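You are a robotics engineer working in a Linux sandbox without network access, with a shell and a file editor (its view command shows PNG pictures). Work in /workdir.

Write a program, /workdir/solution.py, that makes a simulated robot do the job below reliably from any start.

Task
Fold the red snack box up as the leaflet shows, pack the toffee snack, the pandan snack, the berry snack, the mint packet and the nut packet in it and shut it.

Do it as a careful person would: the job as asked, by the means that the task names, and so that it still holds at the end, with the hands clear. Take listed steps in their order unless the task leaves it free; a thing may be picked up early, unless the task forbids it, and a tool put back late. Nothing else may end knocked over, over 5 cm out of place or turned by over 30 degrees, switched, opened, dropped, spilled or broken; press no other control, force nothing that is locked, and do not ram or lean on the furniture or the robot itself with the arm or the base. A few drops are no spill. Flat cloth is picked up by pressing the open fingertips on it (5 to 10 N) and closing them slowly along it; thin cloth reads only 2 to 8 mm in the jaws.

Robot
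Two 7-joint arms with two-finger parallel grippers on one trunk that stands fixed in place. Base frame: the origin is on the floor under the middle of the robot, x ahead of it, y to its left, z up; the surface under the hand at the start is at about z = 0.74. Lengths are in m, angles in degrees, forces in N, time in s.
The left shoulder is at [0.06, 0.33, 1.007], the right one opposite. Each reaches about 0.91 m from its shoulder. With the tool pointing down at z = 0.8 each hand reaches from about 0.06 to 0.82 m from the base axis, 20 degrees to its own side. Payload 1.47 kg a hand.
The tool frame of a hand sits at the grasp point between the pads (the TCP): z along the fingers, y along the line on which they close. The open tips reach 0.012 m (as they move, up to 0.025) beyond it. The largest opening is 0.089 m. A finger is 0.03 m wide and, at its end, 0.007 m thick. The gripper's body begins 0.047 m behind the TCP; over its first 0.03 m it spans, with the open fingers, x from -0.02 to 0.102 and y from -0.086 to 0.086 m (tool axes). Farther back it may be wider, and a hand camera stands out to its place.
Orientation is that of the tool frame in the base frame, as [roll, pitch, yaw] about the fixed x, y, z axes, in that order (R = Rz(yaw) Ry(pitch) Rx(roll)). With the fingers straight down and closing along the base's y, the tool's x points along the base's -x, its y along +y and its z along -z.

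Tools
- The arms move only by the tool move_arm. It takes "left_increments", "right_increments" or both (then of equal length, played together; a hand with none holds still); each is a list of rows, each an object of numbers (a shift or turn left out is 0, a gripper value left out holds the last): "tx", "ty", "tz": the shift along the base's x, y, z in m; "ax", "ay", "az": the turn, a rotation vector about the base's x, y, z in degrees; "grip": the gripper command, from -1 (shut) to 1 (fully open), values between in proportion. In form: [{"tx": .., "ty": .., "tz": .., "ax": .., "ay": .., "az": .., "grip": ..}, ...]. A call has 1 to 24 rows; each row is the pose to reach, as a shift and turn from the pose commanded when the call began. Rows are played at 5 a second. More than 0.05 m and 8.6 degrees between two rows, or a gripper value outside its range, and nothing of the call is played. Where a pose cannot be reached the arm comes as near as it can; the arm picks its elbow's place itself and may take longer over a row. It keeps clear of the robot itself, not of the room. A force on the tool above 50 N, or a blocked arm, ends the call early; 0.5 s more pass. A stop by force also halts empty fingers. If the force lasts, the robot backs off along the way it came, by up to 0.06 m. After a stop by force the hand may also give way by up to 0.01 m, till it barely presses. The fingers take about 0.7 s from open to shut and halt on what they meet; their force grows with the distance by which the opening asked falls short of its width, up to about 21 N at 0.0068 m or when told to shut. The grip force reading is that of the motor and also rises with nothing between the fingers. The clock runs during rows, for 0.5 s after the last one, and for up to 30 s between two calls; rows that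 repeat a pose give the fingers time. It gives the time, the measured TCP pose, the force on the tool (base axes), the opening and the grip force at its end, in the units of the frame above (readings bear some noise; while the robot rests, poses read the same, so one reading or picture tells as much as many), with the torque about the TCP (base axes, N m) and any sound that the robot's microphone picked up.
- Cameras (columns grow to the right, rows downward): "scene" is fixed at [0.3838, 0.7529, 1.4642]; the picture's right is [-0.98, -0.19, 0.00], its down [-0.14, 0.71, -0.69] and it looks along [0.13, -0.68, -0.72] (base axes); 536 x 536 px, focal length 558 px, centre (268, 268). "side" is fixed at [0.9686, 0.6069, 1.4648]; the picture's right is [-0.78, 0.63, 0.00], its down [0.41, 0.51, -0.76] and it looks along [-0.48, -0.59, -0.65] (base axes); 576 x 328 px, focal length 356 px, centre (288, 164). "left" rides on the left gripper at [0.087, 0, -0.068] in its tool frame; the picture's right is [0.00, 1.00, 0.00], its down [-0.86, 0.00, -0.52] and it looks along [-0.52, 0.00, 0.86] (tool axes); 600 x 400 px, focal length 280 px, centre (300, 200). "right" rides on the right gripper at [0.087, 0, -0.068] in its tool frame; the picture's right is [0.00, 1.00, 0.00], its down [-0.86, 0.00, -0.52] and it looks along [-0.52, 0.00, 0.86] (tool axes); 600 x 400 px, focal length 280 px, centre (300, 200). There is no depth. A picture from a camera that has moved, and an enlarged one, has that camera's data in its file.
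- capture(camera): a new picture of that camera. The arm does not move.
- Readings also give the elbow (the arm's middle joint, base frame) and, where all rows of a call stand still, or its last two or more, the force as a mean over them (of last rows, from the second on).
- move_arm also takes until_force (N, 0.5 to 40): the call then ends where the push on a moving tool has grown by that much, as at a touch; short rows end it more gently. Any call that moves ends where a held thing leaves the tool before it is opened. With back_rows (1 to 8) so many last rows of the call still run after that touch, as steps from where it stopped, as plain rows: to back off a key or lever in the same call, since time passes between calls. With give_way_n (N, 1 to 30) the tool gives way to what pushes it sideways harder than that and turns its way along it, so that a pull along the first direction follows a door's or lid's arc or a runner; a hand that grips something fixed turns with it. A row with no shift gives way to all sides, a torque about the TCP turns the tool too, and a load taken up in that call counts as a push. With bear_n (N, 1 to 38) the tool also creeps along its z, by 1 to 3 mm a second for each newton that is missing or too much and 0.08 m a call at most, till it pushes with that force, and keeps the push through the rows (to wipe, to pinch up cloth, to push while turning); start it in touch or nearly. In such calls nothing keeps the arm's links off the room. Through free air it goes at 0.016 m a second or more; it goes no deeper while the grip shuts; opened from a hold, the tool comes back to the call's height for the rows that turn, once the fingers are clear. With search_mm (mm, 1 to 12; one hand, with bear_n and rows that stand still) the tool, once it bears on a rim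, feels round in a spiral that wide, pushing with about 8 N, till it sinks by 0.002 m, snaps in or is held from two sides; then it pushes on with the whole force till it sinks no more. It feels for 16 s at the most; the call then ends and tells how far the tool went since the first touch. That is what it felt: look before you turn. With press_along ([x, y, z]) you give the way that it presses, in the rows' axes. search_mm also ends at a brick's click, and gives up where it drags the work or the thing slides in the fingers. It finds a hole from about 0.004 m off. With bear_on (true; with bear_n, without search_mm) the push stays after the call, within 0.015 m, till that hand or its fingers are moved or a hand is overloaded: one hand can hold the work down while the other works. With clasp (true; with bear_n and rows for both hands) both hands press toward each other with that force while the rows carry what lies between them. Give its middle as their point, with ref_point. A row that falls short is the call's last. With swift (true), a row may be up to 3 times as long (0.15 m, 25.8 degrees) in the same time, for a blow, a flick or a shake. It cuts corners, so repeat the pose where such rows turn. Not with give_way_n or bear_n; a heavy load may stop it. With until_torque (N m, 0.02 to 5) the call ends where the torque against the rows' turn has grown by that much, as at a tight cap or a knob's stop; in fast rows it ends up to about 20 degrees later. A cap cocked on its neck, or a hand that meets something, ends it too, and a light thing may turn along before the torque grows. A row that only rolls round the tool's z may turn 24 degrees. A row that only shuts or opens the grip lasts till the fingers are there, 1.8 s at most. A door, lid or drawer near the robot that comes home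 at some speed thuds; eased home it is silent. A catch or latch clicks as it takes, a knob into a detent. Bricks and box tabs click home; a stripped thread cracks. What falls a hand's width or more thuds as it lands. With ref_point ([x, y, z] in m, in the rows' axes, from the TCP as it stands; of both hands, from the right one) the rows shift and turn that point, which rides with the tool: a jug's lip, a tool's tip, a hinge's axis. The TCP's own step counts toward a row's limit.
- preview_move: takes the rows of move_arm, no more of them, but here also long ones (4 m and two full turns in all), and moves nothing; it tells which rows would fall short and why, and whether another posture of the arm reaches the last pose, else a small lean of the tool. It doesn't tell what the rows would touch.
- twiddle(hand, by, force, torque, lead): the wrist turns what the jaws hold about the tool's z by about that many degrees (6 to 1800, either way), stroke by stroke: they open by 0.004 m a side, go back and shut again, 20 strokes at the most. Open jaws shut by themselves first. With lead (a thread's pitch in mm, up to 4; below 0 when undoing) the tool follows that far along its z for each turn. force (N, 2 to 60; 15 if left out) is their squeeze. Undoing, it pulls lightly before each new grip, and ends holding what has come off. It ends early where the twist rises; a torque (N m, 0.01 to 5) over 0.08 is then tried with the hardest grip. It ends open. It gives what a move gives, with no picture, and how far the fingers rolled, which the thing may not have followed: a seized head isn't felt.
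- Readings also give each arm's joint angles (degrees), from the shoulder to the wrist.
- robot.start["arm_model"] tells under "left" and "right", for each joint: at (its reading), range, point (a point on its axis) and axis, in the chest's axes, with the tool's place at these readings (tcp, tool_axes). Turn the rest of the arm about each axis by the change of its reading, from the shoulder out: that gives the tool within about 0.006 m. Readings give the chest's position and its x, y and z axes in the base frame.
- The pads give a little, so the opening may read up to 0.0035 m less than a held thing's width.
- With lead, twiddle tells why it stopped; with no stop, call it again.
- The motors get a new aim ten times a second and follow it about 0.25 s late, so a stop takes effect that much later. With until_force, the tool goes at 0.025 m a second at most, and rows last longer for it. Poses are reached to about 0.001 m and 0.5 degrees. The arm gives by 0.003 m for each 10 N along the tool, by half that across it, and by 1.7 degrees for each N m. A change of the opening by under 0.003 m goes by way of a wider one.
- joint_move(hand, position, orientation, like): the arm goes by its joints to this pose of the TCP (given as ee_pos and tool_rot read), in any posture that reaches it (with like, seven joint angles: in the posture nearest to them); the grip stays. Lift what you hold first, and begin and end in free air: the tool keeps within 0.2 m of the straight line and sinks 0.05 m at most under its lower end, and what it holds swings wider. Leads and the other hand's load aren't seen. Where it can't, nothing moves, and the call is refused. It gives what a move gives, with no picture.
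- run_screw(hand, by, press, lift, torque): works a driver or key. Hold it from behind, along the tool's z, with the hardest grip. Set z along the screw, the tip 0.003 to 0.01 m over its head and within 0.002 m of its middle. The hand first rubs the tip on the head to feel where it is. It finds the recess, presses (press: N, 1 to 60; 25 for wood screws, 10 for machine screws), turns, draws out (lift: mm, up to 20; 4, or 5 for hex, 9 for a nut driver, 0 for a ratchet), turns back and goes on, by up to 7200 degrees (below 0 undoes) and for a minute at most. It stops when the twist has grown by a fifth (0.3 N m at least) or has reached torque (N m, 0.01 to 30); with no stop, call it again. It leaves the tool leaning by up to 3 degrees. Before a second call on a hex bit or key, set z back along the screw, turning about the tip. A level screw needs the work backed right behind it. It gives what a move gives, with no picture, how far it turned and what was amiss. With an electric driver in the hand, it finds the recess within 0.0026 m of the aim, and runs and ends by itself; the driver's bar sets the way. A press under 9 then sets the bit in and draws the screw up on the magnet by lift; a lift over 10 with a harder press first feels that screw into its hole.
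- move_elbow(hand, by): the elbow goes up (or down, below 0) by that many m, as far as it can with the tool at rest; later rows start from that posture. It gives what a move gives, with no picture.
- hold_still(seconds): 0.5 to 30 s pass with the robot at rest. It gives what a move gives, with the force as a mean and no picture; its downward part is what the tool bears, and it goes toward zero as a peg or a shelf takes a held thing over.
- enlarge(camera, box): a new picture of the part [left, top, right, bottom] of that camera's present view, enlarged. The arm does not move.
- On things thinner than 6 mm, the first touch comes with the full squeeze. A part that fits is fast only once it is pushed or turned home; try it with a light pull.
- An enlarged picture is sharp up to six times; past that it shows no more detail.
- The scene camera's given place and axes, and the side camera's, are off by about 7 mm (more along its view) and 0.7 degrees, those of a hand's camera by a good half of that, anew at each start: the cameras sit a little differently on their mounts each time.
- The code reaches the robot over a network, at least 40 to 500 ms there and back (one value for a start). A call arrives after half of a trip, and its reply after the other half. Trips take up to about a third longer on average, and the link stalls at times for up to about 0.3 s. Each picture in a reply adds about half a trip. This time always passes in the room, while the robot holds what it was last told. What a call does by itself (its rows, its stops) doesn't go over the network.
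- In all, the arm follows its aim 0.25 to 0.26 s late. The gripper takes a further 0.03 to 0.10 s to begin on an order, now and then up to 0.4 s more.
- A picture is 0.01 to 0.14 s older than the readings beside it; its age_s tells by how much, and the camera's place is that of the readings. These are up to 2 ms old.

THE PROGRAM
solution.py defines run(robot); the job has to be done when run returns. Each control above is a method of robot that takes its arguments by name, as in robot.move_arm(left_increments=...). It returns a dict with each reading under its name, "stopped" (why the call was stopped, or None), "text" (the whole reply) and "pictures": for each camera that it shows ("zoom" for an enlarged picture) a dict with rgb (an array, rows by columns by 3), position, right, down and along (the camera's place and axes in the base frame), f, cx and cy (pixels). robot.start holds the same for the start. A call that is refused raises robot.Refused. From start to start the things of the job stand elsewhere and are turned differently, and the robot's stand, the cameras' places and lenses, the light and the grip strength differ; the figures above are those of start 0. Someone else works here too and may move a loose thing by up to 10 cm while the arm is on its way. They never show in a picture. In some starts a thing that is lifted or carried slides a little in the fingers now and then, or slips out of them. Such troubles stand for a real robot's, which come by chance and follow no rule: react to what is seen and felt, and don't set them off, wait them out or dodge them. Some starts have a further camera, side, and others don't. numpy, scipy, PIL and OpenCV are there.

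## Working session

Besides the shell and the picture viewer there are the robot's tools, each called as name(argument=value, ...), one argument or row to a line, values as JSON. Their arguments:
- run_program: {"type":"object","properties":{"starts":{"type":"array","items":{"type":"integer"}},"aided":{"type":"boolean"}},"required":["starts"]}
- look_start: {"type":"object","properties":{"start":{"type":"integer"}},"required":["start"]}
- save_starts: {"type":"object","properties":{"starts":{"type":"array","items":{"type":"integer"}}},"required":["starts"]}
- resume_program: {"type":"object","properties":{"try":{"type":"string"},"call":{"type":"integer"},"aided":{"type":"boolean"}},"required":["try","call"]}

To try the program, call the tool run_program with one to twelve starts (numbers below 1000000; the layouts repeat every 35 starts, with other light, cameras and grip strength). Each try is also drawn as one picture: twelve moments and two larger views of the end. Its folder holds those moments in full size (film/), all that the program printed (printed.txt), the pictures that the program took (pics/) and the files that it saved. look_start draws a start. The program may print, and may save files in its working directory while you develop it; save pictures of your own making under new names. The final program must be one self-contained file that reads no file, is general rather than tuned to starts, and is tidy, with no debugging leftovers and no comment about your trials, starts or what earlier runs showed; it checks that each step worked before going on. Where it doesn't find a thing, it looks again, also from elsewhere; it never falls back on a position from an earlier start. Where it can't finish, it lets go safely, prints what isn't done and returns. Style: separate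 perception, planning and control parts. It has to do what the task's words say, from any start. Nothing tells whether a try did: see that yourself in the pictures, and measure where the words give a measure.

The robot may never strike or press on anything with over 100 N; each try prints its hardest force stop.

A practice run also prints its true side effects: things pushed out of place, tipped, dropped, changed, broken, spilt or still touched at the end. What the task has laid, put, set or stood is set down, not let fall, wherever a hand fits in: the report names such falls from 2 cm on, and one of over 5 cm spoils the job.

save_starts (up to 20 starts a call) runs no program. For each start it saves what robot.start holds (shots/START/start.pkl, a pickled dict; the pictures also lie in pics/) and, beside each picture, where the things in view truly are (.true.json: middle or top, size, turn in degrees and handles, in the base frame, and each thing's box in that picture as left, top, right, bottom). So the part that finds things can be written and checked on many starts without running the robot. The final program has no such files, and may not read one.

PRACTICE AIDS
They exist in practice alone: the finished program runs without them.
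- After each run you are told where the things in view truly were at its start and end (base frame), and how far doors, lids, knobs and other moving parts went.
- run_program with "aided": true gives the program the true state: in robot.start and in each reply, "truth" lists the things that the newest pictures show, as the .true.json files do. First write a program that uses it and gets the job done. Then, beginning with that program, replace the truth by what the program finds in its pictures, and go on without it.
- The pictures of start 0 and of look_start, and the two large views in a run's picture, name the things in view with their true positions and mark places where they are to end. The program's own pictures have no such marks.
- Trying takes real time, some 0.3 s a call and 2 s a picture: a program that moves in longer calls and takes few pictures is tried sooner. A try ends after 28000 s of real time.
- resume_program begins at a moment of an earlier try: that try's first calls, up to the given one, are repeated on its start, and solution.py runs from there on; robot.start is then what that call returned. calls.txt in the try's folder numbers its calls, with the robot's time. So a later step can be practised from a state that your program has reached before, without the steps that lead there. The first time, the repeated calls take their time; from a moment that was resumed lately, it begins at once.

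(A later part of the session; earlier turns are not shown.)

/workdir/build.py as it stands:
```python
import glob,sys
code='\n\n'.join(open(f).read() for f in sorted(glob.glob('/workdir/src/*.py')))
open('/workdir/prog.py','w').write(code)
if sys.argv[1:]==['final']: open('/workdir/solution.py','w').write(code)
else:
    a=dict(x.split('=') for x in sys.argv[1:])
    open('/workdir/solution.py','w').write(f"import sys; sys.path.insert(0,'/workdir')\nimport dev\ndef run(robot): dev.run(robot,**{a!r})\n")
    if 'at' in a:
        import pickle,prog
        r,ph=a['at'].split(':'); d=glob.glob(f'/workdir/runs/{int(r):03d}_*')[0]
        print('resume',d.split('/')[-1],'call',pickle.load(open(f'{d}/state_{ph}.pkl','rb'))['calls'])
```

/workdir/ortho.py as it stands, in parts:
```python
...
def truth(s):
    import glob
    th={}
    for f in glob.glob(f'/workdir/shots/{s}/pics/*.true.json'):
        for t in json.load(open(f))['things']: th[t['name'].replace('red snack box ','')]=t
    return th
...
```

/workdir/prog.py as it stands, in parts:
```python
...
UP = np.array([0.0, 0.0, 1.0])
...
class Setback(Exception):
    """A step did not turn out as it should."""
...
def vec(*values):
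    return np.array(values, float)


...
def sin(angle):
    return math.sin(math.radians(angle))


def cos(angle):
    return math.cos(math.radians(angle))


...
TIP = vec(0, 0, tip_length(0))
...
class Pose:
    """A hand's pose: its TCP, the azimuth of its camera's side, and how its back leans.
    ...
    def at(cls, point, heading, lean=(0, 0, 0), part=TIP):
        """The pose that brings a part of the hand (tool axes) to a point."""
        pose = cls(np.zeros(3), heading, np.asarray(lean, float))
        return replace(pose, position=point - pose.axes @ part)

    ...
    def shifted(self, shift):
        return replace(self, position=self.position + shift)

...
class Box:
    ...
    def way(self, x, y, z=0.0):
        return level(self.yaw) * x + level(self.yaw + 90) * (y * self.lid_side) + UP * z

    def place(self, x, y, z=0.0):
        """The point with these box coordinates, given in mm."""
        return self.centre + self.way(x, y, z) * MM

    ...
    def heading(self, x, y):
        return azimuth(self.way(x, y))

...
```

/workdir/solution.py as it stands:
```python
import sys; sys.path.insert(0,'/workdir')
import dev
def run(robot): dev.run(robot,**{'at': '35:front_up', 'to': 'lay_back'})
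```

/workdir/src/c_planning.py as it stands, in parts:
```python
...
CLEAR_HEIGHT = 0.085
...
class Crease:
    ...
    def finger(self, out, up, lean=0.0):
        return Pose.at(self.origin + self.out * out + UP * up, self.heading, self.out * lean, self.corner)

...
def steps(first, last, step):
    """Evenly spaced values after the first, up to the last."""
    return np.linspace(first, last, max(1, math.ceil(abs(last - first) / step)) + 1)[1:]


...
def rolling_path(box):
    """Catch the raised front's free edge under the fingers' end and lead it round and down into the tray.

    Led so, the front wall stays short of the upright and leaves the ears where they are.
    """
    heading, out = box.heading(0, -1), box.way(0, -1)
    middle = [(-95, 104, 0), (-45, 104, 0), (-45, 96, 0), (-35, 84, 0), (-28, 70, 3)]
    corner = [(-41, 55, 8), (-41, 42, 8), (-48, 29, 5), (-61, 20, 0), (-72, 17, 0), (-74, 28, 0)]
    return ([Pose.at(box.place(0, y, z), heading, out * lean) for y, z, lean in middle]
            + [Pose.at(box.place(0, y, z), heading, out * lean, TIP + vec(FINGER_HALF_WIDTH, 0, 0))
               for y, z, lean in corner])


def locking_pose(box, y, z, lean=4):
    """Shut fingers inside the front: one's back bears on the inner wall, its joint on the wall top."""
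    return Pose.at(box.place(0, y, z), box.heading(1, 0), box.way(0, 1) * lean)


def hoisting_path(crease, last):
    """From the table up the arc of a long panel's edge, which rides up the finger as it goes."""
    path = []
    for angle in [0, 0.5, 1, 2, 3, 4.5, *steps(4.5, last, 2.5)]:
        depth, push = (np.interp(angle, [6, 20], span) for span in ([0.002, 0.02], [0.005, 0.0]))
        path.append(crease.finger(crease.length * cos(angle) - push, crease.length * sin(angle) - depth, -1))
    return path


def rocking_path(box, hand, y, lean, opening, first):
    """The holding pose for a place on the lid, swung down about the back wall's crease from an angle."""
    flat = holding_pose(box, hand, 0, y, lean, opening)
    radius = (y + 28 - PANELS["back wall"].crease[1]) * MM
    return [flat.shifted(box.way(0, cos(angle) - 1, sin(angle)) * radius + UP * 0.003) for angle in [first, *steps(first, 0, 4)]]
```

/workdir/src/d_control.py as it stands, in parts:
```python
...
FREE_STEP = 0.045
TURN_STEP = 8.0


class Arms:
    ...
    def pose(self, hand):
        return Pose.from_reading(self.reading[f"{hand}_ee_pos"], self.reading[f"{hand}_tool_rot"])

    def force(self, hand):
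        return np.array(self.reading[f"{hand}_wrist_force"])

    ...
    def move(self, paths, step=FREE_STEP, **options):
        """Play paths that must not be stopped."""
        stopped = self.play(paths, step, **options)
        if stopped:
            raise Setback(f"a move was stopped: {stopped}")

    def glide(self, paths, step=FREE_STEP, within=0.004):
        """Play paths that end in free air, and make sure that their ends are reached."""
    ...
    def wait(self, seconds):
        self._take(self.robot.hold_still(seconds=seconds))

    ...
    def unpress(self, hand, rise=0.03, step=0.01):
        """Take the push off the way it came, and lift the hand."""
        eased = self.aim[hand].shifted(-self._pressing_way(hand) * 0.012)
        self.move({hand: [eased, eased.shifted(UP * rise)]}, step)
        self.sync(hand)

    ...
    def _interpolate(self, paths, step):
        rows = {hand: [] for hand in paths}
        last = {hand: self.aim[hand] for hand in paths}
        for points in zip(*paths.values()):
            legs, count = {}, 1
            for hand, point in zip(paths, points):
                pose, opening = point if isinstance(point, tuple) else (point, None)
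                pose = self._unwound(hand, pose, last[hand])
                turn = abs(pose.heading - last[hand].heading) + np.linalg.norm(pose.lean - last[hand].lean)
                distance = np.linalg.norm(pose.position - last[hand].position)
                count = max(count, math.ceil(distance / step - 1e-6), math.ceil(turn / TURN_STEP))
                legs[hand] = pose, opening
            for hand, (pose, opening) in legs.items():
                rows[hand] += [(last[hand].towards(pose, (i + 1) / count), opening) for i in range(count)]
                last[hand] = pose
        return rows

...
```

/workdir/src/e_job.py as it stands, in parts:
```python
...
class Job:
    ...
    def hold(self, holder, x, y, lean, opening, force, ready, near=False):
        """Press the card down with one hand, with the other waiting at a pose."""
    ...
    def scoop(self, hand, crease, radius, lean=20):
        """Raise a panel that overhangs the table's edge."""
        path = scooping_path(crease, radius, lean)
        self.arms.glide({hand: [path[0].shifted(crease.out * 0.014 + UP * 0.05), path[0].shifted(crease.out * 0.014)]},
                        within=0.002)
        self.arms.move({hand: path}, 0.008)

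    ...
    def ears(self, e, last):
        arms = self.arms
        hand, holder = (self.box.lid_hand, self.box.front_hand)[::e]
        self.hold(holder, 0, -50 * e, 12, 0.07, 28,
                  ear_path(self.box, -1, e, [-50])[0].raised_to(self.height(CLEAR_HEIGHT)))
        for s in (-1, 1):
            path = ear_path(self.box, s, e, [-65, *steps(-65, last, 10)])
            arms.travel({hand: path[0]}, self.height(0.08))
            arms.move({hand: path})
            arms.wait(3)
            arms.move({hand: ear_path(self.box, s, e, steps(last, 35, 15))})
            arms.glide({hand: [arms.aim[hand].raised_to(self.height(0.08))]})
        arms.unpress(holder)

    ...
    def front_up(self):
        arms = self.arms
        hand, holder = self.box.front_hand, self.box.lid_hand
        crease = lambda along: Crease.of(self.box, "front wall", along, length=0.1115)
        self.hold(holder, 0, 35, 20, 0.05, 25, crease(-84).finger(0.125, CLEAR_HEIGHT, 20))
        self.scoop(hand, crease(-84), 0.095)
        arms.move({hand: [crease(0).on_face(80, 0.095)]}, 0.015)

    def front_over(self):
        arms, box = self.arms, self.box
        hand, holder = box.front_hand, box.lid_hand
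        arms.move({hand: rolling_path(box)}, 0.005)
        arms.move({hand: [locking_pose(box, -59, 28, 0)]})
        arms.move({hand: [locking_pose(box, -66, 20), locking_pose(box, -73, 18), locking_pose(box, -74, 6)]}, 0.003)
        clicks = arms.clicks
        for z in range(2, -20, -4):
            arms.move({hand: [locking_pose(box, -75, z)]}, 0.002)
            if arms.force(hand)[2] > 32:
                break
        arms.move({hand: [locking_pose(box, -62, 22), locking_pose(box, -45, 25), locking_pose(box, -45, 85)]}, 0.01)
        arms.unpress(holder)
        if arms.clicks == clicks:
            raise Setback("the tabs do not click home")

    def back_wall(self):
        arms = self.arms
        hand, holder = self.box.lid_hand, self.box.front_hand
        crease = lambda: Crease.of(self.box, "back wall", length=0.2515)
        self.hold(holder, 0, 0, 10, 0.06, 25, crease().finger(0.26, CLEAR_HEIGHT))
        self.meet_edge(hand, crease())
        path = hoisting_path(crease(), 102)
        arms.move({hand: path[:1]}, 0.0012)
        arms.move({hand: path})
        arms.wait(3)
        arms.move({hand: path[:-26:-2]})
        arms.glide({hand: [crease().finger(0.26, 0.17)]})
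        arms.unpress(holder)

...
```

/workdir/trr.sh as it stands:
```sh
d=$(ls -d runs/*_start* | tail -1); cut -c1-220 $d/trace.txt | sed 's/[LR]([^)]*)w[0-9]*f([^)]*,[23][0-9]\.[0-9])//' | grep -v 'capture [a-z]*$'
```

```bash
cd /workdir; sh trr.sh | cut -c1-220
```

```text
107 front_over t236  R(3,-29,74.4) F=45 rfe=79 T=0 lfe=82
108 front_over t241  R(1,-58,29.6) I=-0
109 front_over t244  R(2,-57,28.6)
110 front_over t247  R(3,-73,7.1)
111 front_over t248  R(2,-74,3.4)
112 front_over t250  R(2,-74,3.0)f(-4.2,-0.8,8.2)
113 front_over t251  R(2,-74,2.9)f(-6.5,-4.4,19.4)
114 front_over t252  R(2,-74,2.8)f(-10.4,-4.7,26.7)
115 front_over t253  R(2,-74,2.7)f(-14.0,-7.2,37.0)
116 front_over t256  R(2,-45,87.6)
117 front_over.unpress t258 L(0,21,13.0)w50 STOP stopped in row 5 (left hand): the held thing left the tool; the commanded pose i
118 front_over.unpress t260 L(-1,22,48.4)w50f(-0.9,5.3,-4.2) R(3,-46,88.9)f(-0.5,-5.6,3.7)
SETBACK the tabs do not click home
```

```bash
cd /workdir; python - <<'E'
p='src/c_planning.py'; s=open(p).read()
s=s.replace("middle = [(-95, 104, 0), (-45, 104, 0), (-45, 96, 0), (-35, 84, 0), (-28, 70, 3)]","middle = [(-95, 100, 10), (-52, 100, 10), (-44, 92, 8), (-35, 83, 4), (-28, 70, 3)]")
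open(p,'w').write(s)
p='src/e_job.py'; s=open(p).read()
s=s.replace("        arms.move({hand: rolling_path(box)}, 0.005)\n","        for pose in rolling_path(box):\n            arms.move({hand: [pose]}, 0.005)\n        if arms.force(hand) @ box.way(0, 1) < 1: raise Setback('missed')\n")
open(p,'w').write(s)
E
python build.py at=35:front_up to=lay_back
```

```text
resume 035_start3 call 106
```

resume_program(
  try="035_start3",
  call=106,
  aided=true,
)

```text
start 3: the program ran to its end; ended at 314 s after 41 calls; force stops 0; side effects: snack box lid is still touched; picture: runs/045_start3/film.png
truly, at the start (base frame, m): red snack box middle [0.57, -0.011, 0.741], turned 8.0 degrees; toffee snack middle [0.435, -0.213, 0.749], turned -6.0 degrees; red snack box inside top [0.57, -0.009, 0.743], turned 8.0 degrees; pandan snack middle [0.514, -0.358, 0.749], turned -91.0 degrees; berry snack middle [0.667, -0.256, 0.749], turned 157.0 degrees; mint packet middle [0.499, 0.465, 0.749], turned 154.0 degrees; nut packet middle [0.58, 0.44, 0.75], turned 95.0 degrees; red snack box left front ear middle [0.469, -0.134, 0.741], turned to -0.0 degrees (shut 90.0, open 0.0); red snack box left lid wing middle [0.432, 0.186, 0.741], turned to 0.0 degrees (shut 90.0, open 0.0); red snack box left back ear middle [0.437, 0.079, 0.741], turned to 0.0 degrees (shut 90.0, open 0.0); red snack box left side middle [0.453, -0.028, 0.741], turned to 0.0 degrees (shut 90.0, open 0.0); red snack box wall top middle [0.59, -0.147, 0.741], turned to -0.0 degrees (shut 90.0, open 0.0); red snack box inner wall middle [0.595, -0.176, 0.741], turned to -0.0 degrees (shut 90.0, open 0.0); red snack box front wall middle [0.586, -0.118, 0.741], turned to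 -0.0 degrees (shut 90.0, open 0.0); red snack box lid middle [0.539, 0.198, 0.741], turned to 0.0 degrees (shut 90.0, open 0.0); red snack box back wall middle [0.554, 0.097, 0.741], turned to -0.0 degrees (shut 90.0, open 0.0)
truly, at the end (base frame, m): red snack box middle [0.435, -0.081, 0.748], turned 1.0 degrees; toffee snack middle [0.658, -0.36, 0.749], turned -89.0 degrees; red snack box inside top [0.435, -0.079, 0.749], turned 1.0 degrees; pandan snack middle [0.501, -0.43, 0.749], turned -90.0 degrees; berry snack middle [0.667, -0.256, 0.749], turned 157.0 degrees; mint packet middle [0.499, 0.465, 0.749], turned 154.0 degrees; nut packet middle [0.58, 0.44, 0.75], turned 95.0 degrees; red snack box lid middle [0.433, 0.13, 0.746], turned to 7.3 degrees (shut 90.0, open 0.0); red snack box back wall middle [0.434, 0.027, 0.743], turned to -2.3 degrees (shut 90.0, open 0.0); red snack box lid flap middle [0.431, 0.228, 0.752], turned to 1.0 degrees (shut 90.0, open 0.0); red snack box left lid wing middle [0.325, 0.132, 0.746], turned to 0.4 degrees (shut 90.0, open 0.0); red snack box right lid wing middle [0.54, 0.135, 0.746], turned to 0.3 degrees (shut 90.0, open 0.0); red snack box left back ear middle [0.371, 0.001, 0.772], turned to 83.4 degrees (shut 90.0, open 0.0); red snack box right back ear middle [0.497, 0.002, 0.772], turned to 84.5 degrees (shut 90.0, open 0.0); red snack box left side middle [0.343, -0.081, 0.774], turned to 88.8 degrees (shut 90.0, open 0.0); red snack box right side middle [0.527, -0.079, 0.774], turned to 88.8 degrees (shut 90.0, open 0.0)
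truly, parts that move: red snack box left front ear turns from 90 (shut) to 0 (open) degrees: -0 at the start, -0 to 101.9 on the way, 89.6 at the end; red snack box left lid wing turns from 90 (shut) to 0 (open) degrees: 0 at the start, 0 to 0.4 on the way, 0.4 at the end; red snack box left back ear turns from 90 (shut) to 0 (open) degrees: 0 at the start, 0 to 83.5 on the way, 83.4 at the end; red snack box left side turns from 90 (shut) to 0 (open) degrees: 0 at the start, 0 to 88.9 on the way, 88.8 at the end; red snack box wall top turns from 90 (shut) to 0 (open) degrees: -0 at the start, -0 to 83.3 on the way, 82.3 at the end; red snack box inner wall turns from 90 (shut) to 0 (open) degrees: -0 at the start, -0 to 121.2 on the way, 96.9 at the end; red snack box front wall turns from 90 (shut) to 0 (open) degrees: -0 at the start, -0 to 92.6 on the way, 89.5 at the end; red snack box lid turns from 90 (shut) to 0 (open) degrees: 0 at the start, 0 to 12.4 on the way, 7.3 at the end
```

```bash
cd /workdir; sh trr.sh | cut -c1-220
```

```text
107 front_over t232  R(2,-94,101.6) F=88 rfe=89
108 front_over t235  R(2,-52,103.0)f(0.6,-2.0,3.5) I=13 T=19 F=93 rfe=103
109 front_over t236  R(3,-42,95.1)f(-0.3,-1.3,2.9) T=31
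110 front_over t237  R(2,-33,85.6)f(1.2,-0.6,2.0) T=44 rfe=102
111 front_over t239  R(2,-27,73.6)f(0.5,-3.1,4.0) I=20 T=52 rfe=104
112 front_over t240  R(2,-25,61.7)f(-2.0,-1.6,8.7) I=48 T=42 rfe=102 lfe=102
113 front_over t242  R(4,-25,55.3)f(-4.8,-3.2,19.6) I=74 T=27 rfe=99 lfe=99 rs=82
114 front_over t243  R(5,-30,38.2)f(-0.3,1.8,10.2) I=94 T=34 F=89 rfe=90 lfe=90 rs=83
115 front_over t245  R(5,-37,31.5)f(-0.9,6.5,13.9) I=104 T=36
116 front_over t247  R(5,-46,24.6)f(1.9,11.6,5.6) I=111 T=43 rs=86
117 front_over t248  R(2,-52,30.8)f(0.5,10.4,-0.9) I=113 T=48
118 front_over t251  R(1,-55,29.9)f(-2.0,3.8,1.1) I=111 T=44
119 front_over t254  R(4,-64,14.1)f(-4.0,11.9,13.4) I=121 F=91 T=58 rs=88
120 front_over t256  R(4,-64,13.7)f(-4.4,11.7,18.1) I=119 T=61
121 front_over t257  R(5,-63,10.5)f(-5.2,10.3,21.6) box[0.435, -0.083, 0.741]1/0 I=102 T=78
122 front_over t258  R(6,-63,9.4)f(-7.4,11.6,28.1) heard=click, click *click I=98 T=81 | heard: click, click
123 front_over t260  R(7,-62,8.0)f(-6.3,13.7,31.7)
124 front_over t261  R(8,-61,5.8)f(-7.4,13.4,35.0) I=96 T=83
125 front_over t264  R(4,-44,85.3) ls=89
126 front_over.unpress t266 L(-1,23,11.6)w50 STOP stopped in row 5 (left hand): the held thing left the tool; the commanded pose i box[0.434, -0.081, 0.741]1/0
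127 front_over.unpress t268 L(2,22,48.1)w50f(1.7,7.0,-6.7) R(5,-45,88.1)f(-1.2,-5.7,7.1)
128 hold.regroup.glide t273 L(-0,354,90.2) R(4,14,10.6)w60
129 hold.regroup.glide t274 L(0,357,84.4) R(0,15,7.5)w60
130 hold.press.stay t276 
133 back_wall.meet_edge.glide t278 L(1,356,3.3) 
134 back_wall.meet_edge t280 L(0,353,0.2)f(0.6,-0.2,3.2) 
135 back_wall t283 L(1,348,0.4)f(0.3,10.4,6.3) 
136 back_wall t289 L(-1,259,171.9)f(-0.7,1.4,0.1)  fl=5 B=14
137 back_wall t294 L(1,43,225.3)  B=0
138 back_wall.wait t297 
139 back_wall t301 L(-0,282,148.0) 
140 back_wall.glide t303 L(1,355,170.5) 
141 back_wall.unpress t304 R(-1,16,13.0)w60f(1.1,-0.9,0.8) STOP stopped in row 5 (right hand): the held thing left the tool; the commanded pose 
142 back_wall.unpress t306 R(3,16,49.4)w60
143 lay_back.travel.glide t308 R(1,120,148.8)w50 fl=1 L=12
144 lay_back t313 R(-2,215,12.1)w50 box[0.435, -0.081, 0.748]1/2 L=7 B=-2
```

```bash
cd /workdir; python - <<'E'
p='src/c_planning.py'; s=open(p).read()
s=s.replace("middle = [(-95, 100, 10), (-52, 100, 10), (-44, 92, 8), (-35, 83, 4), (-28, 70, 3)]","middle = [(-95, 100, 10), (-53, 100, 10), (-53, 100, -3), (-54, 95, -5), (-43, 83, -5), (-33, 70, 0)]")
i=s.index("def hoisting_path"); j=s.index("def rocking_path")
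s=s[:i]+'''def hoisting_path(crease, last):
    """Up the arc of a long panel's edge: friction lifts it off the table, then the finger slants under it."""
    path = []
    for angle in [0, 0.3, 0.8, 1.5, 2.5, 3.5, 4.5, *steps(4.5, 12, 1.5), *steps(12, last, 3)]:
        push = np.interp(angle, [4.5, 12], [0.004, 0])
        depth = np.interp(angle, [4.5, 12, last], [0.002, 0.028, 0.018])
        lean = np.interp(angle, [4.5, 12, 50, 85], [-1, 25, 25, 0])
        path.append(crease.finger(crease.length * cos(angle) - push - depth * sin(lean),
                                  crease.length * sin(angle) - depth * cos(lean), lean))
    return path


'''+s[j:]
open(p,'w').write(s)
p='src/e_job.py'; s=open(p).read()
s=s.replace('''        arms.move({hand: path})
        arms.wait(3)
        arms.move({hand: path[:-26:-2]})''','''        for i in range(0, len(path), 6):
            arms.move({hand: path[i:i + 6]})
        arms.wait(3)
        arms.move({hand: path[:-22:-2]})''')
open(p,'w').write(s)
E
cat trr.sh; python build.py at=35:front_up to=lay_back
```

```text
d=$(ls -d runs/*_start* | tail -1); cut -c1-220 $d/trace.txt | sed 's/[LR]([^)]*)w[0-9]*f([^)]*,[23][0-9]\.[0-9])//' | grep -v 'capture [a-z]*$'
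resume 035_start3 call 106
```

resume_program(
  try="035_start3",
  call=106,
  aided=true,
)

```text
start 3: the program ran to its end; ended at 270 s after 23 calls; force stops 0; side effects: none; picture: runs/046_start3/film.png
truly, at the start (base frame, m): red snack box middle [0.57, -0.011, 0.741], turned 8.0 degrees; toffee snack middle [0.435, -0.213, 0.749], turned -6.0 degrees; red snack box inside top [0.57, -0.009, 0.743], turned 8.0 degrees; pandan snack middle [0.514, -0.358, 0.749], turned -91.0 degrees; berry snack middle [0.667, -0.256, 0.749], turned 157.0 degrees; mint packet middle [0.499, 0.465, 0.749], turned 154.0 degrees; nut packet middle [0.58, 0.44, 0.75], turned 95.0 degrees; red snack box left front ear middle [0.469, -0.134, 0.741], turned to -0.0 degrees (shut 90.0, open 0.0); red snack box left lid wing middle [0.432, 0.186, 0.741], turned to 0.0 degrees (shut 90.0, open 0.0); red snack box left back ear middle [0.437, 0.079, 0.741], turned to 0.0 degrees (shut 90.0, open 0.0); red snack box left side middle [0.453, -0.028, 0.741], turned to 0.0 degrees (shut 90.0, open 0.0); red snack box wall top middle [0.59, -0.147, 0.741], turned to -0.0 degrees (shut 90.0, open 0.0); red snack box inner wall middle [0.595, -0.176, 0.741], turned to -0.0 degrees (shut 90.0, open 0.0); red snack box front wall middle [0.586, -0.118, 0.741], turned to -0.0 degrees (shut 90.0, open 0.0); red snack box lid middle [0.539, 0.198, 0.741], turned to 0.0 degrees (shut 90.0, open 0.0); red snack box back wall middle [0.554, 0.097, 0.741], turned to -0.0 degrees (shut 90.0, open 0.0)
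truly, at the end (base frame, m): red snack box middle [0.434, -0.081, 0.741], turned 0.0 degrees; toffee snack middle [0.658, -0.36, 0.749], turned -89.0 degrees; red snack box inside top [0.434, -0.079, 0.743], turned 0.0 degrees; pandan snack middle [0.501, -0.43, 0.749], turned -90.0 degrees; berry snack middle [0.667, -0.256, 0.749], turned 157.0 degrees; mint packet middle [0.499, 0.465, 0.749], turned 154.0 degrees; nut packet middle [0.58, 0.44, 0.75], turned 95.0 degrees; red snack box inner wall middle [0.434, -0.172, 0.798], turned to 70.5 degrees (shut 90.0, open 0.0); red snack box right back ear middle [0.497, 0.001, 0.769], turned to 84.5 degrees (shut 90.0, open 0.0); red snack box left back ear middle [0.37, 0.001, 0.769], turned to 83.4 degrees (shut 90.0, open 0.0); red snack box wall top middle [0.434, -0.196, 0.786], turned to 38.4 degrees (shut 90.0, open 0.0); red snack box back wall middle [0.433, 0.028, 0.741], turned to -0.0 degrees (shut 90.0, open 0.0); red snack box right side middle [0.527, -0.08, 0.768], turned to 87.0 degrees (shut 90.0, open 0.0); red snack box front wall middle [0.434, -0.179, 0.762], turned to 50.7 degrees (shut 90.0, open 0.0); red snack box left side middle [0.341, -0.081, 0.768], turned to 87.6 degrees (shut 90.0, open 0.0); red snack box right front ear middle [0.498, -0.161, 0.769], turned to 84.8 degrees (shut 90.0, open 0.0)
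truly, parts that move: red snack box left front ear turns from 90 (shut) to 0 (open) degrees: -0 at the start, -0 to 96.9 on the way, 89.6 at the end; red snack box left lid wing turns from 90 (shut) to 0 (open) degrees: 0 at the start, 0 to 0 on the way, 0 at the end; red snack box left back ear turns from 90 (shut) to 0 (open) degrees: 0 at the start, 0 to 83.5 on the way, 83.4 at the end; red snack box left side turns from 90 (shut) to 0 (open) degrees: 0 at the start, 0 to 87.6 on the way, 87.6 at the end; red snack box wall top turns from 90 (shut) to 0 (open) degrees: -0 at the start, -0 to 70 on the way, 38.4 at the end; red snack box inner wall turns from 90 (shut) to 0 (open) degrees: -0 at the start, -0 to 121.8 on the way, 70.5 at the end; red snack box front wall turns from 90 (shut) to 0 (open) degrees: -0 at the start, -0 to 92.6 on the way, 50.7 at the end; red snack box lid turns from 90 (shut) to 0 (open) degrees: 0 at the start, 0 to 0 on the way, 0 at the end
SETBACK in front_over the tabs do not click home
```

```bash
cd /workdir; sh trr.sh | cut -c1-200
```

```text
107 front_over t233  R(2,-94,101.2) F=88 rfe=89
108 front_over t235  R(3,-52,101.8)f(-1.3,-1.6,2.2) I=13 T=20 F=93 rfe=104
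109 front_over t237  R(3,-51,103.4)f(-0.2,-1.1,2.3) rfe=98
110 front_over t238  R(3,-49,100.4)f(0.4,1.8,7.5) T=26 F=89 rfe=92
111 front_over t239  R(3,-39,86.2)f(3.1,-0.1,4.4) I=20 T=44 F=86 rfe=89
112 front_over t241  R(3,-31,73.3)f(1.6,0.1,4.1) I=36 T=42 F=88 rfe=93
113 front_over t242  R(3,-26,61.8)f(-0.3,-2.1,5.8) I=50 F=91 rfe=97 lfe=97
114 front_over t244  R(4,-24,49.9)f(0.7,-0.9,7.7) I=82 T=28 rfe=93 lfe=93 rs=81
115 front_over t245  R(5,-27,41.6)f(-3.6,0.9,19.1) I=94
116 front_over t247  R(6,-34,33.9)f(-4.5,8.1,18.2) I=104 T=30 F=89 rfe=89 lfe=89 rs=84
117 front_over t248  R(6,-41,28.8)f(-0.3,16.8,11.3) I=109 T=35
118 front_over t250  R(3,-49,30.0)f(1.9,11.1,1.9) box[0.435, -0.084, 0.741]0/0 I=111 T=40 rs=86
119 front_over t253  R(2,-55,28.7)f(-2.2,3.7,2.1) I=114 T=38
120 front_over t256  R(4,-64,13.1)f(0.6,10.0,10.6) I=122 F=90 T=56 rs=88
121 front_over t258  R(4,-64,12.1)f(-2.4,10.0,14.4) I=120 T=58
122 front_over t259  R(5,-64,10.0)f(-5.6,9.8,22.8) I=108 T=70
123 front_over t260  R(6,-63,8.5)f(-5.2,10.2,28.2)
124 front_over t261  R(7,-62,6.6)f(-6.2,12.3,29.3)
125 front_over t262  R(9,-60,4.3)f(-5.8,13.0,33.9)
126 front_over t266  R(2,-43,85.3)f(-0.0,-1.8,-0.7) I=71 ls=88 T=38 F=51 rfe=85
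127 front_over.unpress t267 L(-0,23,14.4)w50 STOP stopped in row 5 (left hand): the held thing left the tool; the commanded pose i box[0.434, -0.081, 0.741]0/0
128 front_over.unpress t269 L(1,23,47.5)w50f(-0.2,7.0,-6.2) R(4,-44,87.8)f(-0.0,-6.2,6.7)
SETBACK the tabs do not click home
```

```bash
cd /workdir; cat >> exps.py <<'E'
def click5(job,spy):
    arms, box = job.arms, job.box; spy.watch='F T I'.split(); spy.calls=121
    hand, holder = box.front_hand, box.lid_hand
    Q=lambda y,z,l=0: Pose.at(box.place(0,y,z+43),box.heading(1,0),box.way(0,1)*l,TIP-vec(0,0,0.043))
    arms.aim[hand]=locking_pose(box,-75,2)
    for y,z,l in ((-72,2,6),(-73,1,8),(-74,-1,9),(-74,-4,10),(-74,-8,10),(-74,-12,10)):
        arms.move({hand:[Q(y,z,l)]},0.002)
        print(spy.calls,{k:spy.truth[k]['now'] for k in('front wall','wall top','inner wall')},arms.reading[hand+'_tool_rot'])
        if np.linalg.norm(arms.force(hand))>38: break
    spy.capture(camera=hand)
    arms.move({hand:[Q(-58,22),Q(-45,25)]},0.005)
E
python build.py at=35:front_up exp=click5
```

```text
resume 035_start3 call 106
```

resume_program(
  try="046_start3",
  call=121,
  aided=true,
)

```text
start 3: the program ran to its end; ended at 268 s after 9 calls; force stops 0; side effects: snack box is still touched; picture: runs/047_start3/film.png
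truly, at the start (base frame, m): red snack box middle [0.57, -0.011, 0.741], turned 8.0 degrees; toffee snack middle [0.435, -0.213, 0.749], turned -6.0 degrees; red snack box inside top [0.57, -0.009, 0.743], turned 8.0 degrees; pandan snack middle [0.514, -0.358, 0.749], turned -91.0 degrees; berry snack middle [0.667, -0.256, 0.749], turned 157.0 degrees; mint packet middle [0.499, 0.465, 0.749], turned 154.0 degrees; nut packet middle [0.58, 0.44, 0.75], turned 95.0 degrees; red snack box left front ear middle [0.469, -0.134, 0.741], turned to -0.0 degrees (shut 90.0, open 0.0); red snack box left lid wing middle [0.432, 0.186, 0.741], turned to 0.0 degrees (shut 90.0, open 0.0); red snack box left back ear middle [0.437, 0.079, 0.741], turned to 0.0 degrees (shut 90.0, open 0.0); red snack box left side middle [0.453, -0.028, 0.741], turned to 0.0 degrees (shut 90.0, open 0.0); red snack box wall top middle [0.59, -0.147, 0.741], turned to -0.0 degrees (shut 90.0, open 0.0); red snack box inner wall middle [0.595, -0.176, 0.741], turned to -0.0 degrees (shut 90.0, open 0.0); red snack box front wall middle [0.586, -0.118, 0.741], turned to -0.0 degrees (shut 90.0, open 0.0); red snack box lid middle [0.539, 0.198, 0.741], turned to 0.0 degrees (shut 90.0, open 0.0); red snack box back wall middle [0.554, 0.097, 0.741], turned to -0.0 degrees (shut 90.0, open 0.0)
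truly, at the end (base frame, m): red snack box middle [0.435, -0.084, 0.741], turned 0.0 degrees; toffee snack middle [0.658, -0.36, 0.749], turned -89.0 degrees; red snack box inside top [0.435, -0.083, 0.743], turned 0.0 degrees; pandan snack middle [0.501, -0.43, 0.749], turned -90.0 degrees; berry snack middle [0.667, -0.256, 0.749], turned 157.0 degrees; mint packet middle [0.499, 0.465, 0.749], turned 154.0 degrees; nut packet middle [0.58, 0.44, 0.75], turned 95.0 degrees; red snack box wall top middle [0.436, -0.163, 0.795], turned to 81.1 degrees (shut 90.0, open 0.0); red snack box inner wall middle [0.436, -0.159, 0.769], turned to 98.0 degrees (shut 90.0, open 0.0); red snack box front wall middle [0.436, -0.166, 0.768], turned to 89.5 degrees (shut 90.0, open 0.0); red snack box right front ear middle [0.498, -0.162, 0.769], turned to 89.6 degrees (shut 90.0, open 0.0); red snack box left front ear middle [0.373, -0.163, 0.769], turned to 89.6 degrees (shut 90.0, open 0.0); red snack box right back ear middle [0.497, -0.003, 0.769], turned to 84.5 degrees (shut 90.0, open 0.0); red snack box left back ear middle [0.371, -0.003, 0.769], turned to 83.5 degrees (shut 90.0, open 0.0); red snack box back wall middle [0.434, 0.024, 0.742], turned to 0.2 degrees (shut 90.0, open 0.0); red snack box right side middle [0.527, -0.084, 0.768], turned to 88.8 degrees (shut 90.0, open 0.0)
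truly, parts that move: red snack box left front ear turns from 90 (shut) to 0 (open) degrees: -0 at the start, -0 to 96.9 on the way, 89.6 at the end; red snack box left lid wing turns from 90 (shut) to 0 (open) degrees: 0 at the start, 0 to 0 on the way, 0 at the end; red snack box left back ear turns from 90 (shut) to 0 (open) degrees: 0 at the start, 0 to 83.5 on the way, 83.5 at the end; red snack box left side turns from 90 (shut) to 0 (open) degrees: 0 at the start, 0 to 81.3 on the way, 81 at the end; red snack box wall top turns from 90 (shut) to 0 (open) degrees: -0 at the start, -0 to 81.1 on the way, 81.1 at the end; red snack box inner wall turns from 90 (shut) to 0 (open) degrees: -0 at the start, -0 to 121.8 on the way, 98 at the end; red snack box front wall turns from 90 (shut) to 0 (open) degrees: -0 at the start, -0 to 92.6 on the way, 89.5 at the end; red snack box lid turns from 90 (shut) to 0 (open) degrees: 0 at the start, 0 to 0 on the way, 0 at the end
122 {'front wall': 90.5, 'wall top': 59.5, 'inner wall': 119.6} [174.2, -0.6, 1.3]
123 {'front wall': 90.5, 'wall top': 60.2, 'inner wall': 119.3} [172.5, -0.6, 1.5]
124 {'front wall': 90.4, 'wall top': 60.7, 'inner wall': 118.8} [171.5, -0.7, 1.5]
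125 {'front wall': 90.4, 'wall top': 61.9, 'inner wall': 117.7} [170.4, -0.8, 1.7]
126 {'front wall': 90.0, 'wall top': 68.6, 'inner wall': 111.4} [170.3, -1.0, 1.7]
127 {'front wall': 89.6, 'wall top': 80.7, 'inner wall': 99.1} [170.3, -1.3, 1.6]
```

```bash
cd /workdir; sh trr.sh | cut -c1-200
```

```text
122  t259  R(4,-65,11.4)f(-0.6,10.0,12.5) box[0.435, -0.084, 0.741]0/0 I=120 F=90 T=60 rfe=90 lfe=90 rs=88
123  t260  R(4,-66,10.2)f(-0.3,13.1,11.6) I=119 F=90 T=60
124  t261  R(4,-66,8.9)f(-3.9,14.5,13.0) I=119 F=90 T=61
125  t262  R(5,-67,7.5)f(-4.3,15.8,17.4) I=118 F=90 T=62
126  t263  R(5,-67,6.3)f(-6.6,13.6,24.0) I=111 F=90 T=69
127  t264  R(6,-66,4.3)f(-7.0,11.2,28.9) heard=click, click *click I=99 F=90 T=81 | heard: click, click
129  t268  R(2,-47,25.0)f(1.9,-3.9,-1.4) T=81 I=98 F=90
```

```bash
cd /workdir; python - <<'E'
p='src/c_planning.py'; s=open(p).read()
i=s.index("def locking_pose"); j=s.index("def hoisting_path")
s=s[:i]+'''def locking_pose(box, y, z, lean):
    """Shut fingers inside the front: one's back bears on the inner wall, its joint (at y, z) on the wall top."""
    return Pose.at(box.place(0, y, z), box.heading(1, 0), box.way(0, 1) * lean, TIP - vec(0, 0, 0.043))


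def righting_path(box, s):
    """Push a side back upright by its top, as folding its ears has drawn it outwards."""
    return [Pose.at(box.place(s * x, -40, z), box.heading(0, -1)) for x, z in ((122, 75), (122, 47), (96, 47), (112, 47), (112, 75))]


'''+s[j:]
s=s.replace("middle = [(-95, 100, 10), (-53, 100, 10), (-53, 100, -3), (-54, 95, -5), (-43, 83, -5), (-33, 70, 0)]","middle = [(-95, 100, 10), (-53, 100, 10), (-53, 100, -3), (-56, 96, -5), (-45, 82, -5), (-38, 68, 0)]")
s=s.replace("corner = [(-41, 55, 8), (-41, 42, 8), (-48, 29, 5), (-61, 20, 0), (-72, 17, 0), (-74, 28, 0)]","corner = [(-48, 55, 8), (-45, 42, 8), (-48, 29, 5), (-61, 20, 0), (-72, 17, 0), (-74, 28, 0)]")
open(p,'w').write(s)
p='src/e_job.py'; s=open(p).read()
i=s.index("        arms.move({hand: [locking_pose(box, -59, 28, 0)]})"); j=s.index("    def back_wall")
s=s[:i]+'''        arms.move({hand: [locking_pose(box, -59, 71, 0)]})
        locked = any(self.press_home(hand, lean) for lean in (7, 10, 5))
        arms.move({hand: [locking_pose(box, -58, 65, 3), locking_pose(box, -45, 68, 0), locking_pose(box, -45, 128, 0)]}, 0.01)
        arms.unpress(holder)
        if not locked:
            raise Setback("the tabs do not click home")

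    def press_home(self, hand, lean):
        """Keep the inner wall pushed against the ears and press the wall top down; tell whether the tabs click."""
        arms, box = self.arms, self.box
        clicks, y = arms.clicks, -68
        for z in (61, 54, *range(48, 22, -3)):
            arms.move({hand: [locking_pose(box, y, z, lean)]}, 0.003)
            force = arms.force(hand)
            if force[2] > 35 or (force[2] > 29 and arms.clicks > clicks):
                break
            y -= np.clip((14 - force @ box.way(0, 1)) / 2, -2, 3)
        return arms.clicks > clicks

'''+s[j:]
s=s.replace('''        self.hold(holder, 0, 35, 20, 0.05, 25, crease(-84).finger(0.125, CLEAR_HEIGHT, 20))
''','''        self.hold(holder, 0, 35, 20, 0.05, 30, righting_path(self.box, 1)[0])
        for s in (1, -1):
            path = righting_path(self.box, s)
            arms.glide({hand: path[:2]}, within=0.002)
            arms.move({hand: path[2:]}, 0.01)
        arms.glide({hand: [crease(-84).finger(0.125, 0.075, 20)]})
''')
open(p,'w').write(s)
E
python build.py at=35:back_ears to=lay_back
```

```text
resume 035_start3 call 97
```

resume_program(
  try="035_start3",
  call=97,
  aided=true,
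)

```text
start 3: the program ran to its end; ended at 234 s after 13 calls; force stops 1, the hardest at 50 N; side effects: snack box is still touched; snack box inner is still touched; picture: runs/048_start3/film.png
truly, at the start (base frame, m): red snack box middle [0.57, -0.011, 0.741], turned 8.0 degrees; toffee snack middle [0.435, -0.213, 0.749], turned -6.0 degrees; red snack box inside top [0.57, -0.009, 0.743], turned 8.0 degrees; pandan snack middle [0.514, -0.358, 0.749], turned -91.0 degrees; berry snack middle [0.667, -0.256, 0.749], turned 157.0 degrees; mint packet middle [0.499, 0.465, 0.749], turned 154.0 degrees; nut packet middle [0.58, 0.44, 0.75], turned 95.0 degrees; red snack box left front ear middle [0.469, -0.134, 0.741], turned to -0.0 degrees (shut 90.0, open 0.0); red snack box left lid wing middle [0.432, 0.186, 0.741], turned to 0.0 degrees (shut 90.0, open 0.0); red snack box left back ear middle [0.437, 0.079, 0.741], turned to 0.0 degrees (shut 90.0, open 0.0); red snack box left side middle [0.453, -0.028, 0.741], turned to 0.0 degrees (shut 90.0, open 0.0); red snack box wall top middle [0.59, -0.147, 0.741], turned to -0.0 degrees (shut 90.0, open 0.0); red snack box inner wall middle [0.595, -0.176, 0.741], turned to -0.0 degrees (shut 90.0, open 0.0); red snack box front wall middle [0.586, -0.118, 0.741], turned to -0.0 degrees (shut 90.0, open 0.0); red snack box lid middle [0.539, 0.198, 0.741], turned to 0.0 degrees (shut 90.0, open 0.0); red snack box back wall middle [0.554, 0.097, 0.741], turned to -0.0 degrees (shut 90.0, open 0.0)
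truly, at the end (base frame, m): red snack box middle [0.434, -0.079, 0.741], turned 1.0 degrees; toffee snack middle [0.658, -0.36, 0.749], turned -89.0 degrees; red snack box inside top [0.434, -0.078, 0.743], turned 1.0 degrees; pandan snack middle [0.501, -0.43, 0.749], turned -90.0 degrees; berry snack middle [0.667, -0.256, 0.749], turned 157.0 degrees; mint packet middle [0.499, 0.465, 0.749], turned 154.0 degrees; nut packet middle [0.58, 0.44, 0.75], turned 95.0 degrees; red snack box right back ear middle [0.496, 0.003, 0.769], turned to 84.5 degrees (shut 90.0, open 0.0); red snack box left back ear middle [0.37, 0.001, 0.769], turned to 83.5 degrees (shut 90.0, open 0.0); red snack box back wall middle [0.433, 0.029, 0.742], turned to 0.1 degrees (shut 90.0, open 0.0); red snack box right side middle [0.527, -0.078, 0.768], turned to 87.7 degrees (shut 90.0, open 0.0); red snack box inner wall middle [0.437, -0.247, 0.742], turned to -0.1 degrees (shut 90.0, open 0.0); red snack box left side middle [0.342, -0.081, 0.768], turned to 88.0 degrees (shut 90.0, open 0.0); red snack box wall top middle [0.437, -0.218, 0.742], turned to 0.0 degrees (shut 90.0, open 0.0); red snack box left front ear middle [0.372, -0.163, 0.769], turned to 81.5 degrees (shut 90.0, open 0.0); red snack box right front ear middle [0.5, -0.162, 0.769], turned to 78.5 degrees (shut 90.0, open 0.0)
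truly, parts that move: red snack box left front ear turns from 90 (shut) to 0 (open) degrees: -0 at the start, -23 to 142.7 on the way, 81.5 at the end; red snack box left lid wing turns from 90 (shut) to 0 (open) degrees: 0 at the start, 0 to 0.4 on the way, 0.4 at the end; red snack box left back ear turns from 90 (shut) to 0 (open) degrees: 0 at the start, -23 to 146 on the way, 83.5 at the end; red snack box left side turns from 90 (shut) to 0 (open) degrees: 0 at the start, 0 to 88 on the way, 88 at the end; red snack box wall top turns from 90 (shut) to 0 (open) degrees: -0 at the start, -0 to 0.3 on the way, 0 at the end; red snack box inner wall turns from 90 (shut) to 0 (open) degrees: -0 at the start, -0.1 to -0 on the way, -0.1 at the end; red snack box front wall turns from 90 (shut) to 0 (open) degrees: -0 at the start, -0 to -0 on the way, 0 at the end; red snack box lid turns from 90 (shut) to 0 (open) degrees: 0 at the start, -0.1 to 0 on the way, -0.1 at the end
SETBACK in front_up a move was stopped: stopped in row 4 (right hand): the force on the tool passed its limit at 50 N (the readings are from after the stop); the commanded pose is now the measured one
```

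```bash
cd /workdir; sh trr.sh | cut -c1-200
```

```text
98 hold.regroup.glide t216 L(3,20,8.4)w50f(0.3,-1.4,0.5) R(120,-41,74.0)
99 hold.press.stay t218 
102 front_up.glide t220  R(119,-40,47.1)
103 front_up.glide t221  R(123,-40,47.1)
104 front_up t224  R(113,-40,73.2) rs=88
105 front_up.glide t226  R(-122,-42,45.8)
106 front_up.glide t227  R(-122,-39,46.9)
107 front_up t230  R(-112,-37,76.0) ls=88
108 front_up.glide t232  R(-82,-218,70.6)
109 front_up.scoop.glide t233 L(1,20,8.5)w50f(-1.3,3.0,4.5) R(-82,-206,-2.1)f(-0.8,-1.0,2.3) STOP stopped in row 4 (right hand): the force on the tool passed its limit at 50 N (t box[0.434, -0.079, 0.
SETBACK a move was stopped: stopped in row 4 (right hand): the force on the tool passed its limit at 50 N (the readings are from after the stop); the commanded pose is now the measured one
```

```bash
cd /workdir; cat runs/048_start3/trace.txt | tail -8; tail -5 runs/048_start3/calls.txt | cut -c1-600; ls runs/048_start3/film runs/048_start3/pics
```

```text
104 front_up t224 L(2,20,7.4)w54f(-4.8,2.8,33.0) R(113,-40,73.2) rs=88
105 front_up.glide t226 L(2,20,7.3)w54f(-5.0,3.1,32.1) R(-122,-42,45.8)
106 front_up.glide t227 L(2,20,7.3)w53f(-4.3,3.1,33.8) R(-122,-39,46.9)
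107 front_up t230 L(2,20,7.3)w53f(-5.1,2.7,33.3) R(-112,-37,76.0) ls=88
108 front_up.glide t232 L(2,19,7.3)w54f(-4.3,5.0,33.6) R(-82,-218,70.6)
109 front_up.scoop.glide t233 L(1,20,8.5)w50f(-1.3,3.0,4.5) R(-82,-206,-2.1)f(-0.8,-1.0,2.3) STOP stopped in row 4 (right hand): the force on the tool passed its limit at 50 N (t box[0.434, -0.079, 0.741]1/0 | stops so far: 1, the hardest at 50 N
SETBACK a move was stopped: stopped in row 4 (right hand): the force on the tool passed its limit at 50 N (the readings are from after the stop); the commanded pose is now the measured one
110  capture scene
106 227.1 s move_arm
107 229.6 s move_arm
108 231.5 s move_arm
109 233.2 s move_arm
110 233.4 s capture
runs/048_start3/film:
00_131s.png
01_138s.png
02_148s.png
03_157s.png
04_166s.png
05_176s.png
06_201s.png
07_213s.png
08_219s.png
09_231s.png
10_233s.png
11_234s.png

runs/048_start3/pics:
133_right.json
133_right.png
134_scene.json
134_scene.png
144_scene.json
144_scene.png
```

View /workdir/runs/048_start3/film.png

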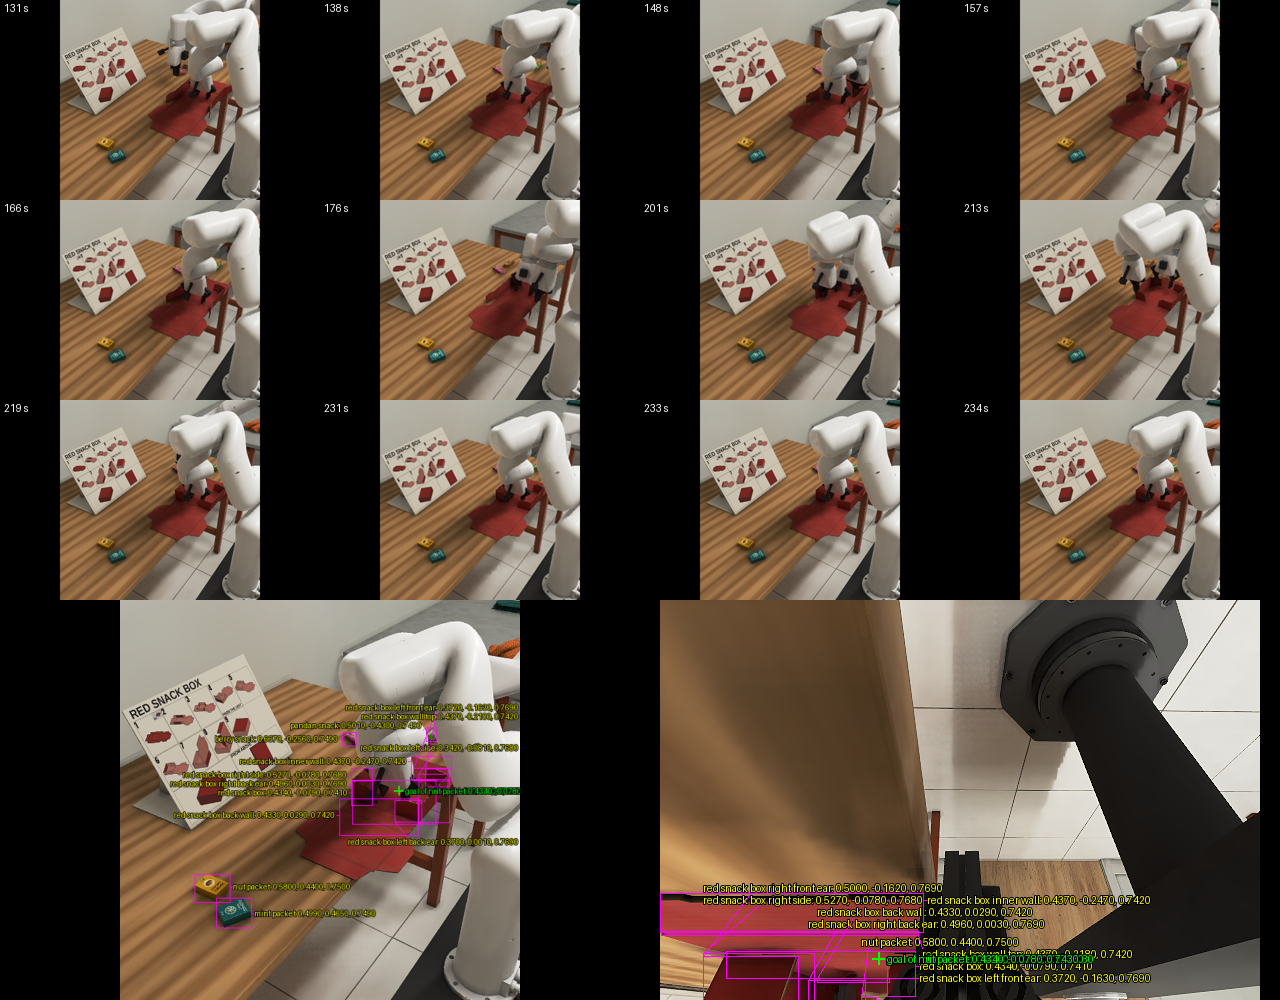

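```bash
cd /workdir; python - <<'E'
p='src/d_control.py'; s=open(p).read()
s=s.replace("TURN_STEP = 8.0\n","SINKING_STEP = 0.02\nTURN_STEP = 8.0\n")
s=s.replace("""                count = max(count, math.ceil(distance / step - 1e-6), math.ceil(turn / TURN_STEP))
""","""                sinking = last[hand].position[2] - pose.position[2]
                count = max(count, math.ceil(max(distance / step, sinking / SINKING_STEP, turn / TURN_STEP) - 1e-6))
""")
open(p,'w').write(s)
p='src/e_job.py'; s=open(p).read()
s=s.replace("""        self.arms.glide({hand: [path[0].shifted(crease.out * 0.014 + UP * 0.05), path[0].shifted(crease.out * 0.014)]},
                        within=0.002)
""","""        beside = path[0].shifted(crease.out * 0.024)
        self.arms.glide({hand: [beside.shifted(UP * 0.05)]})
        self.arms.glide({hand: [beside]}, 0.012, within=0.002)
""")
open(p,'w').write(s)
E
python - <<'E'
import pickle,glob,sys
sys.path.insert(0,'/workdir')
E
cd /workdir; python build.py at=35:back_ears to=lay_back
```

```text
resume 035_start3 call 97
```

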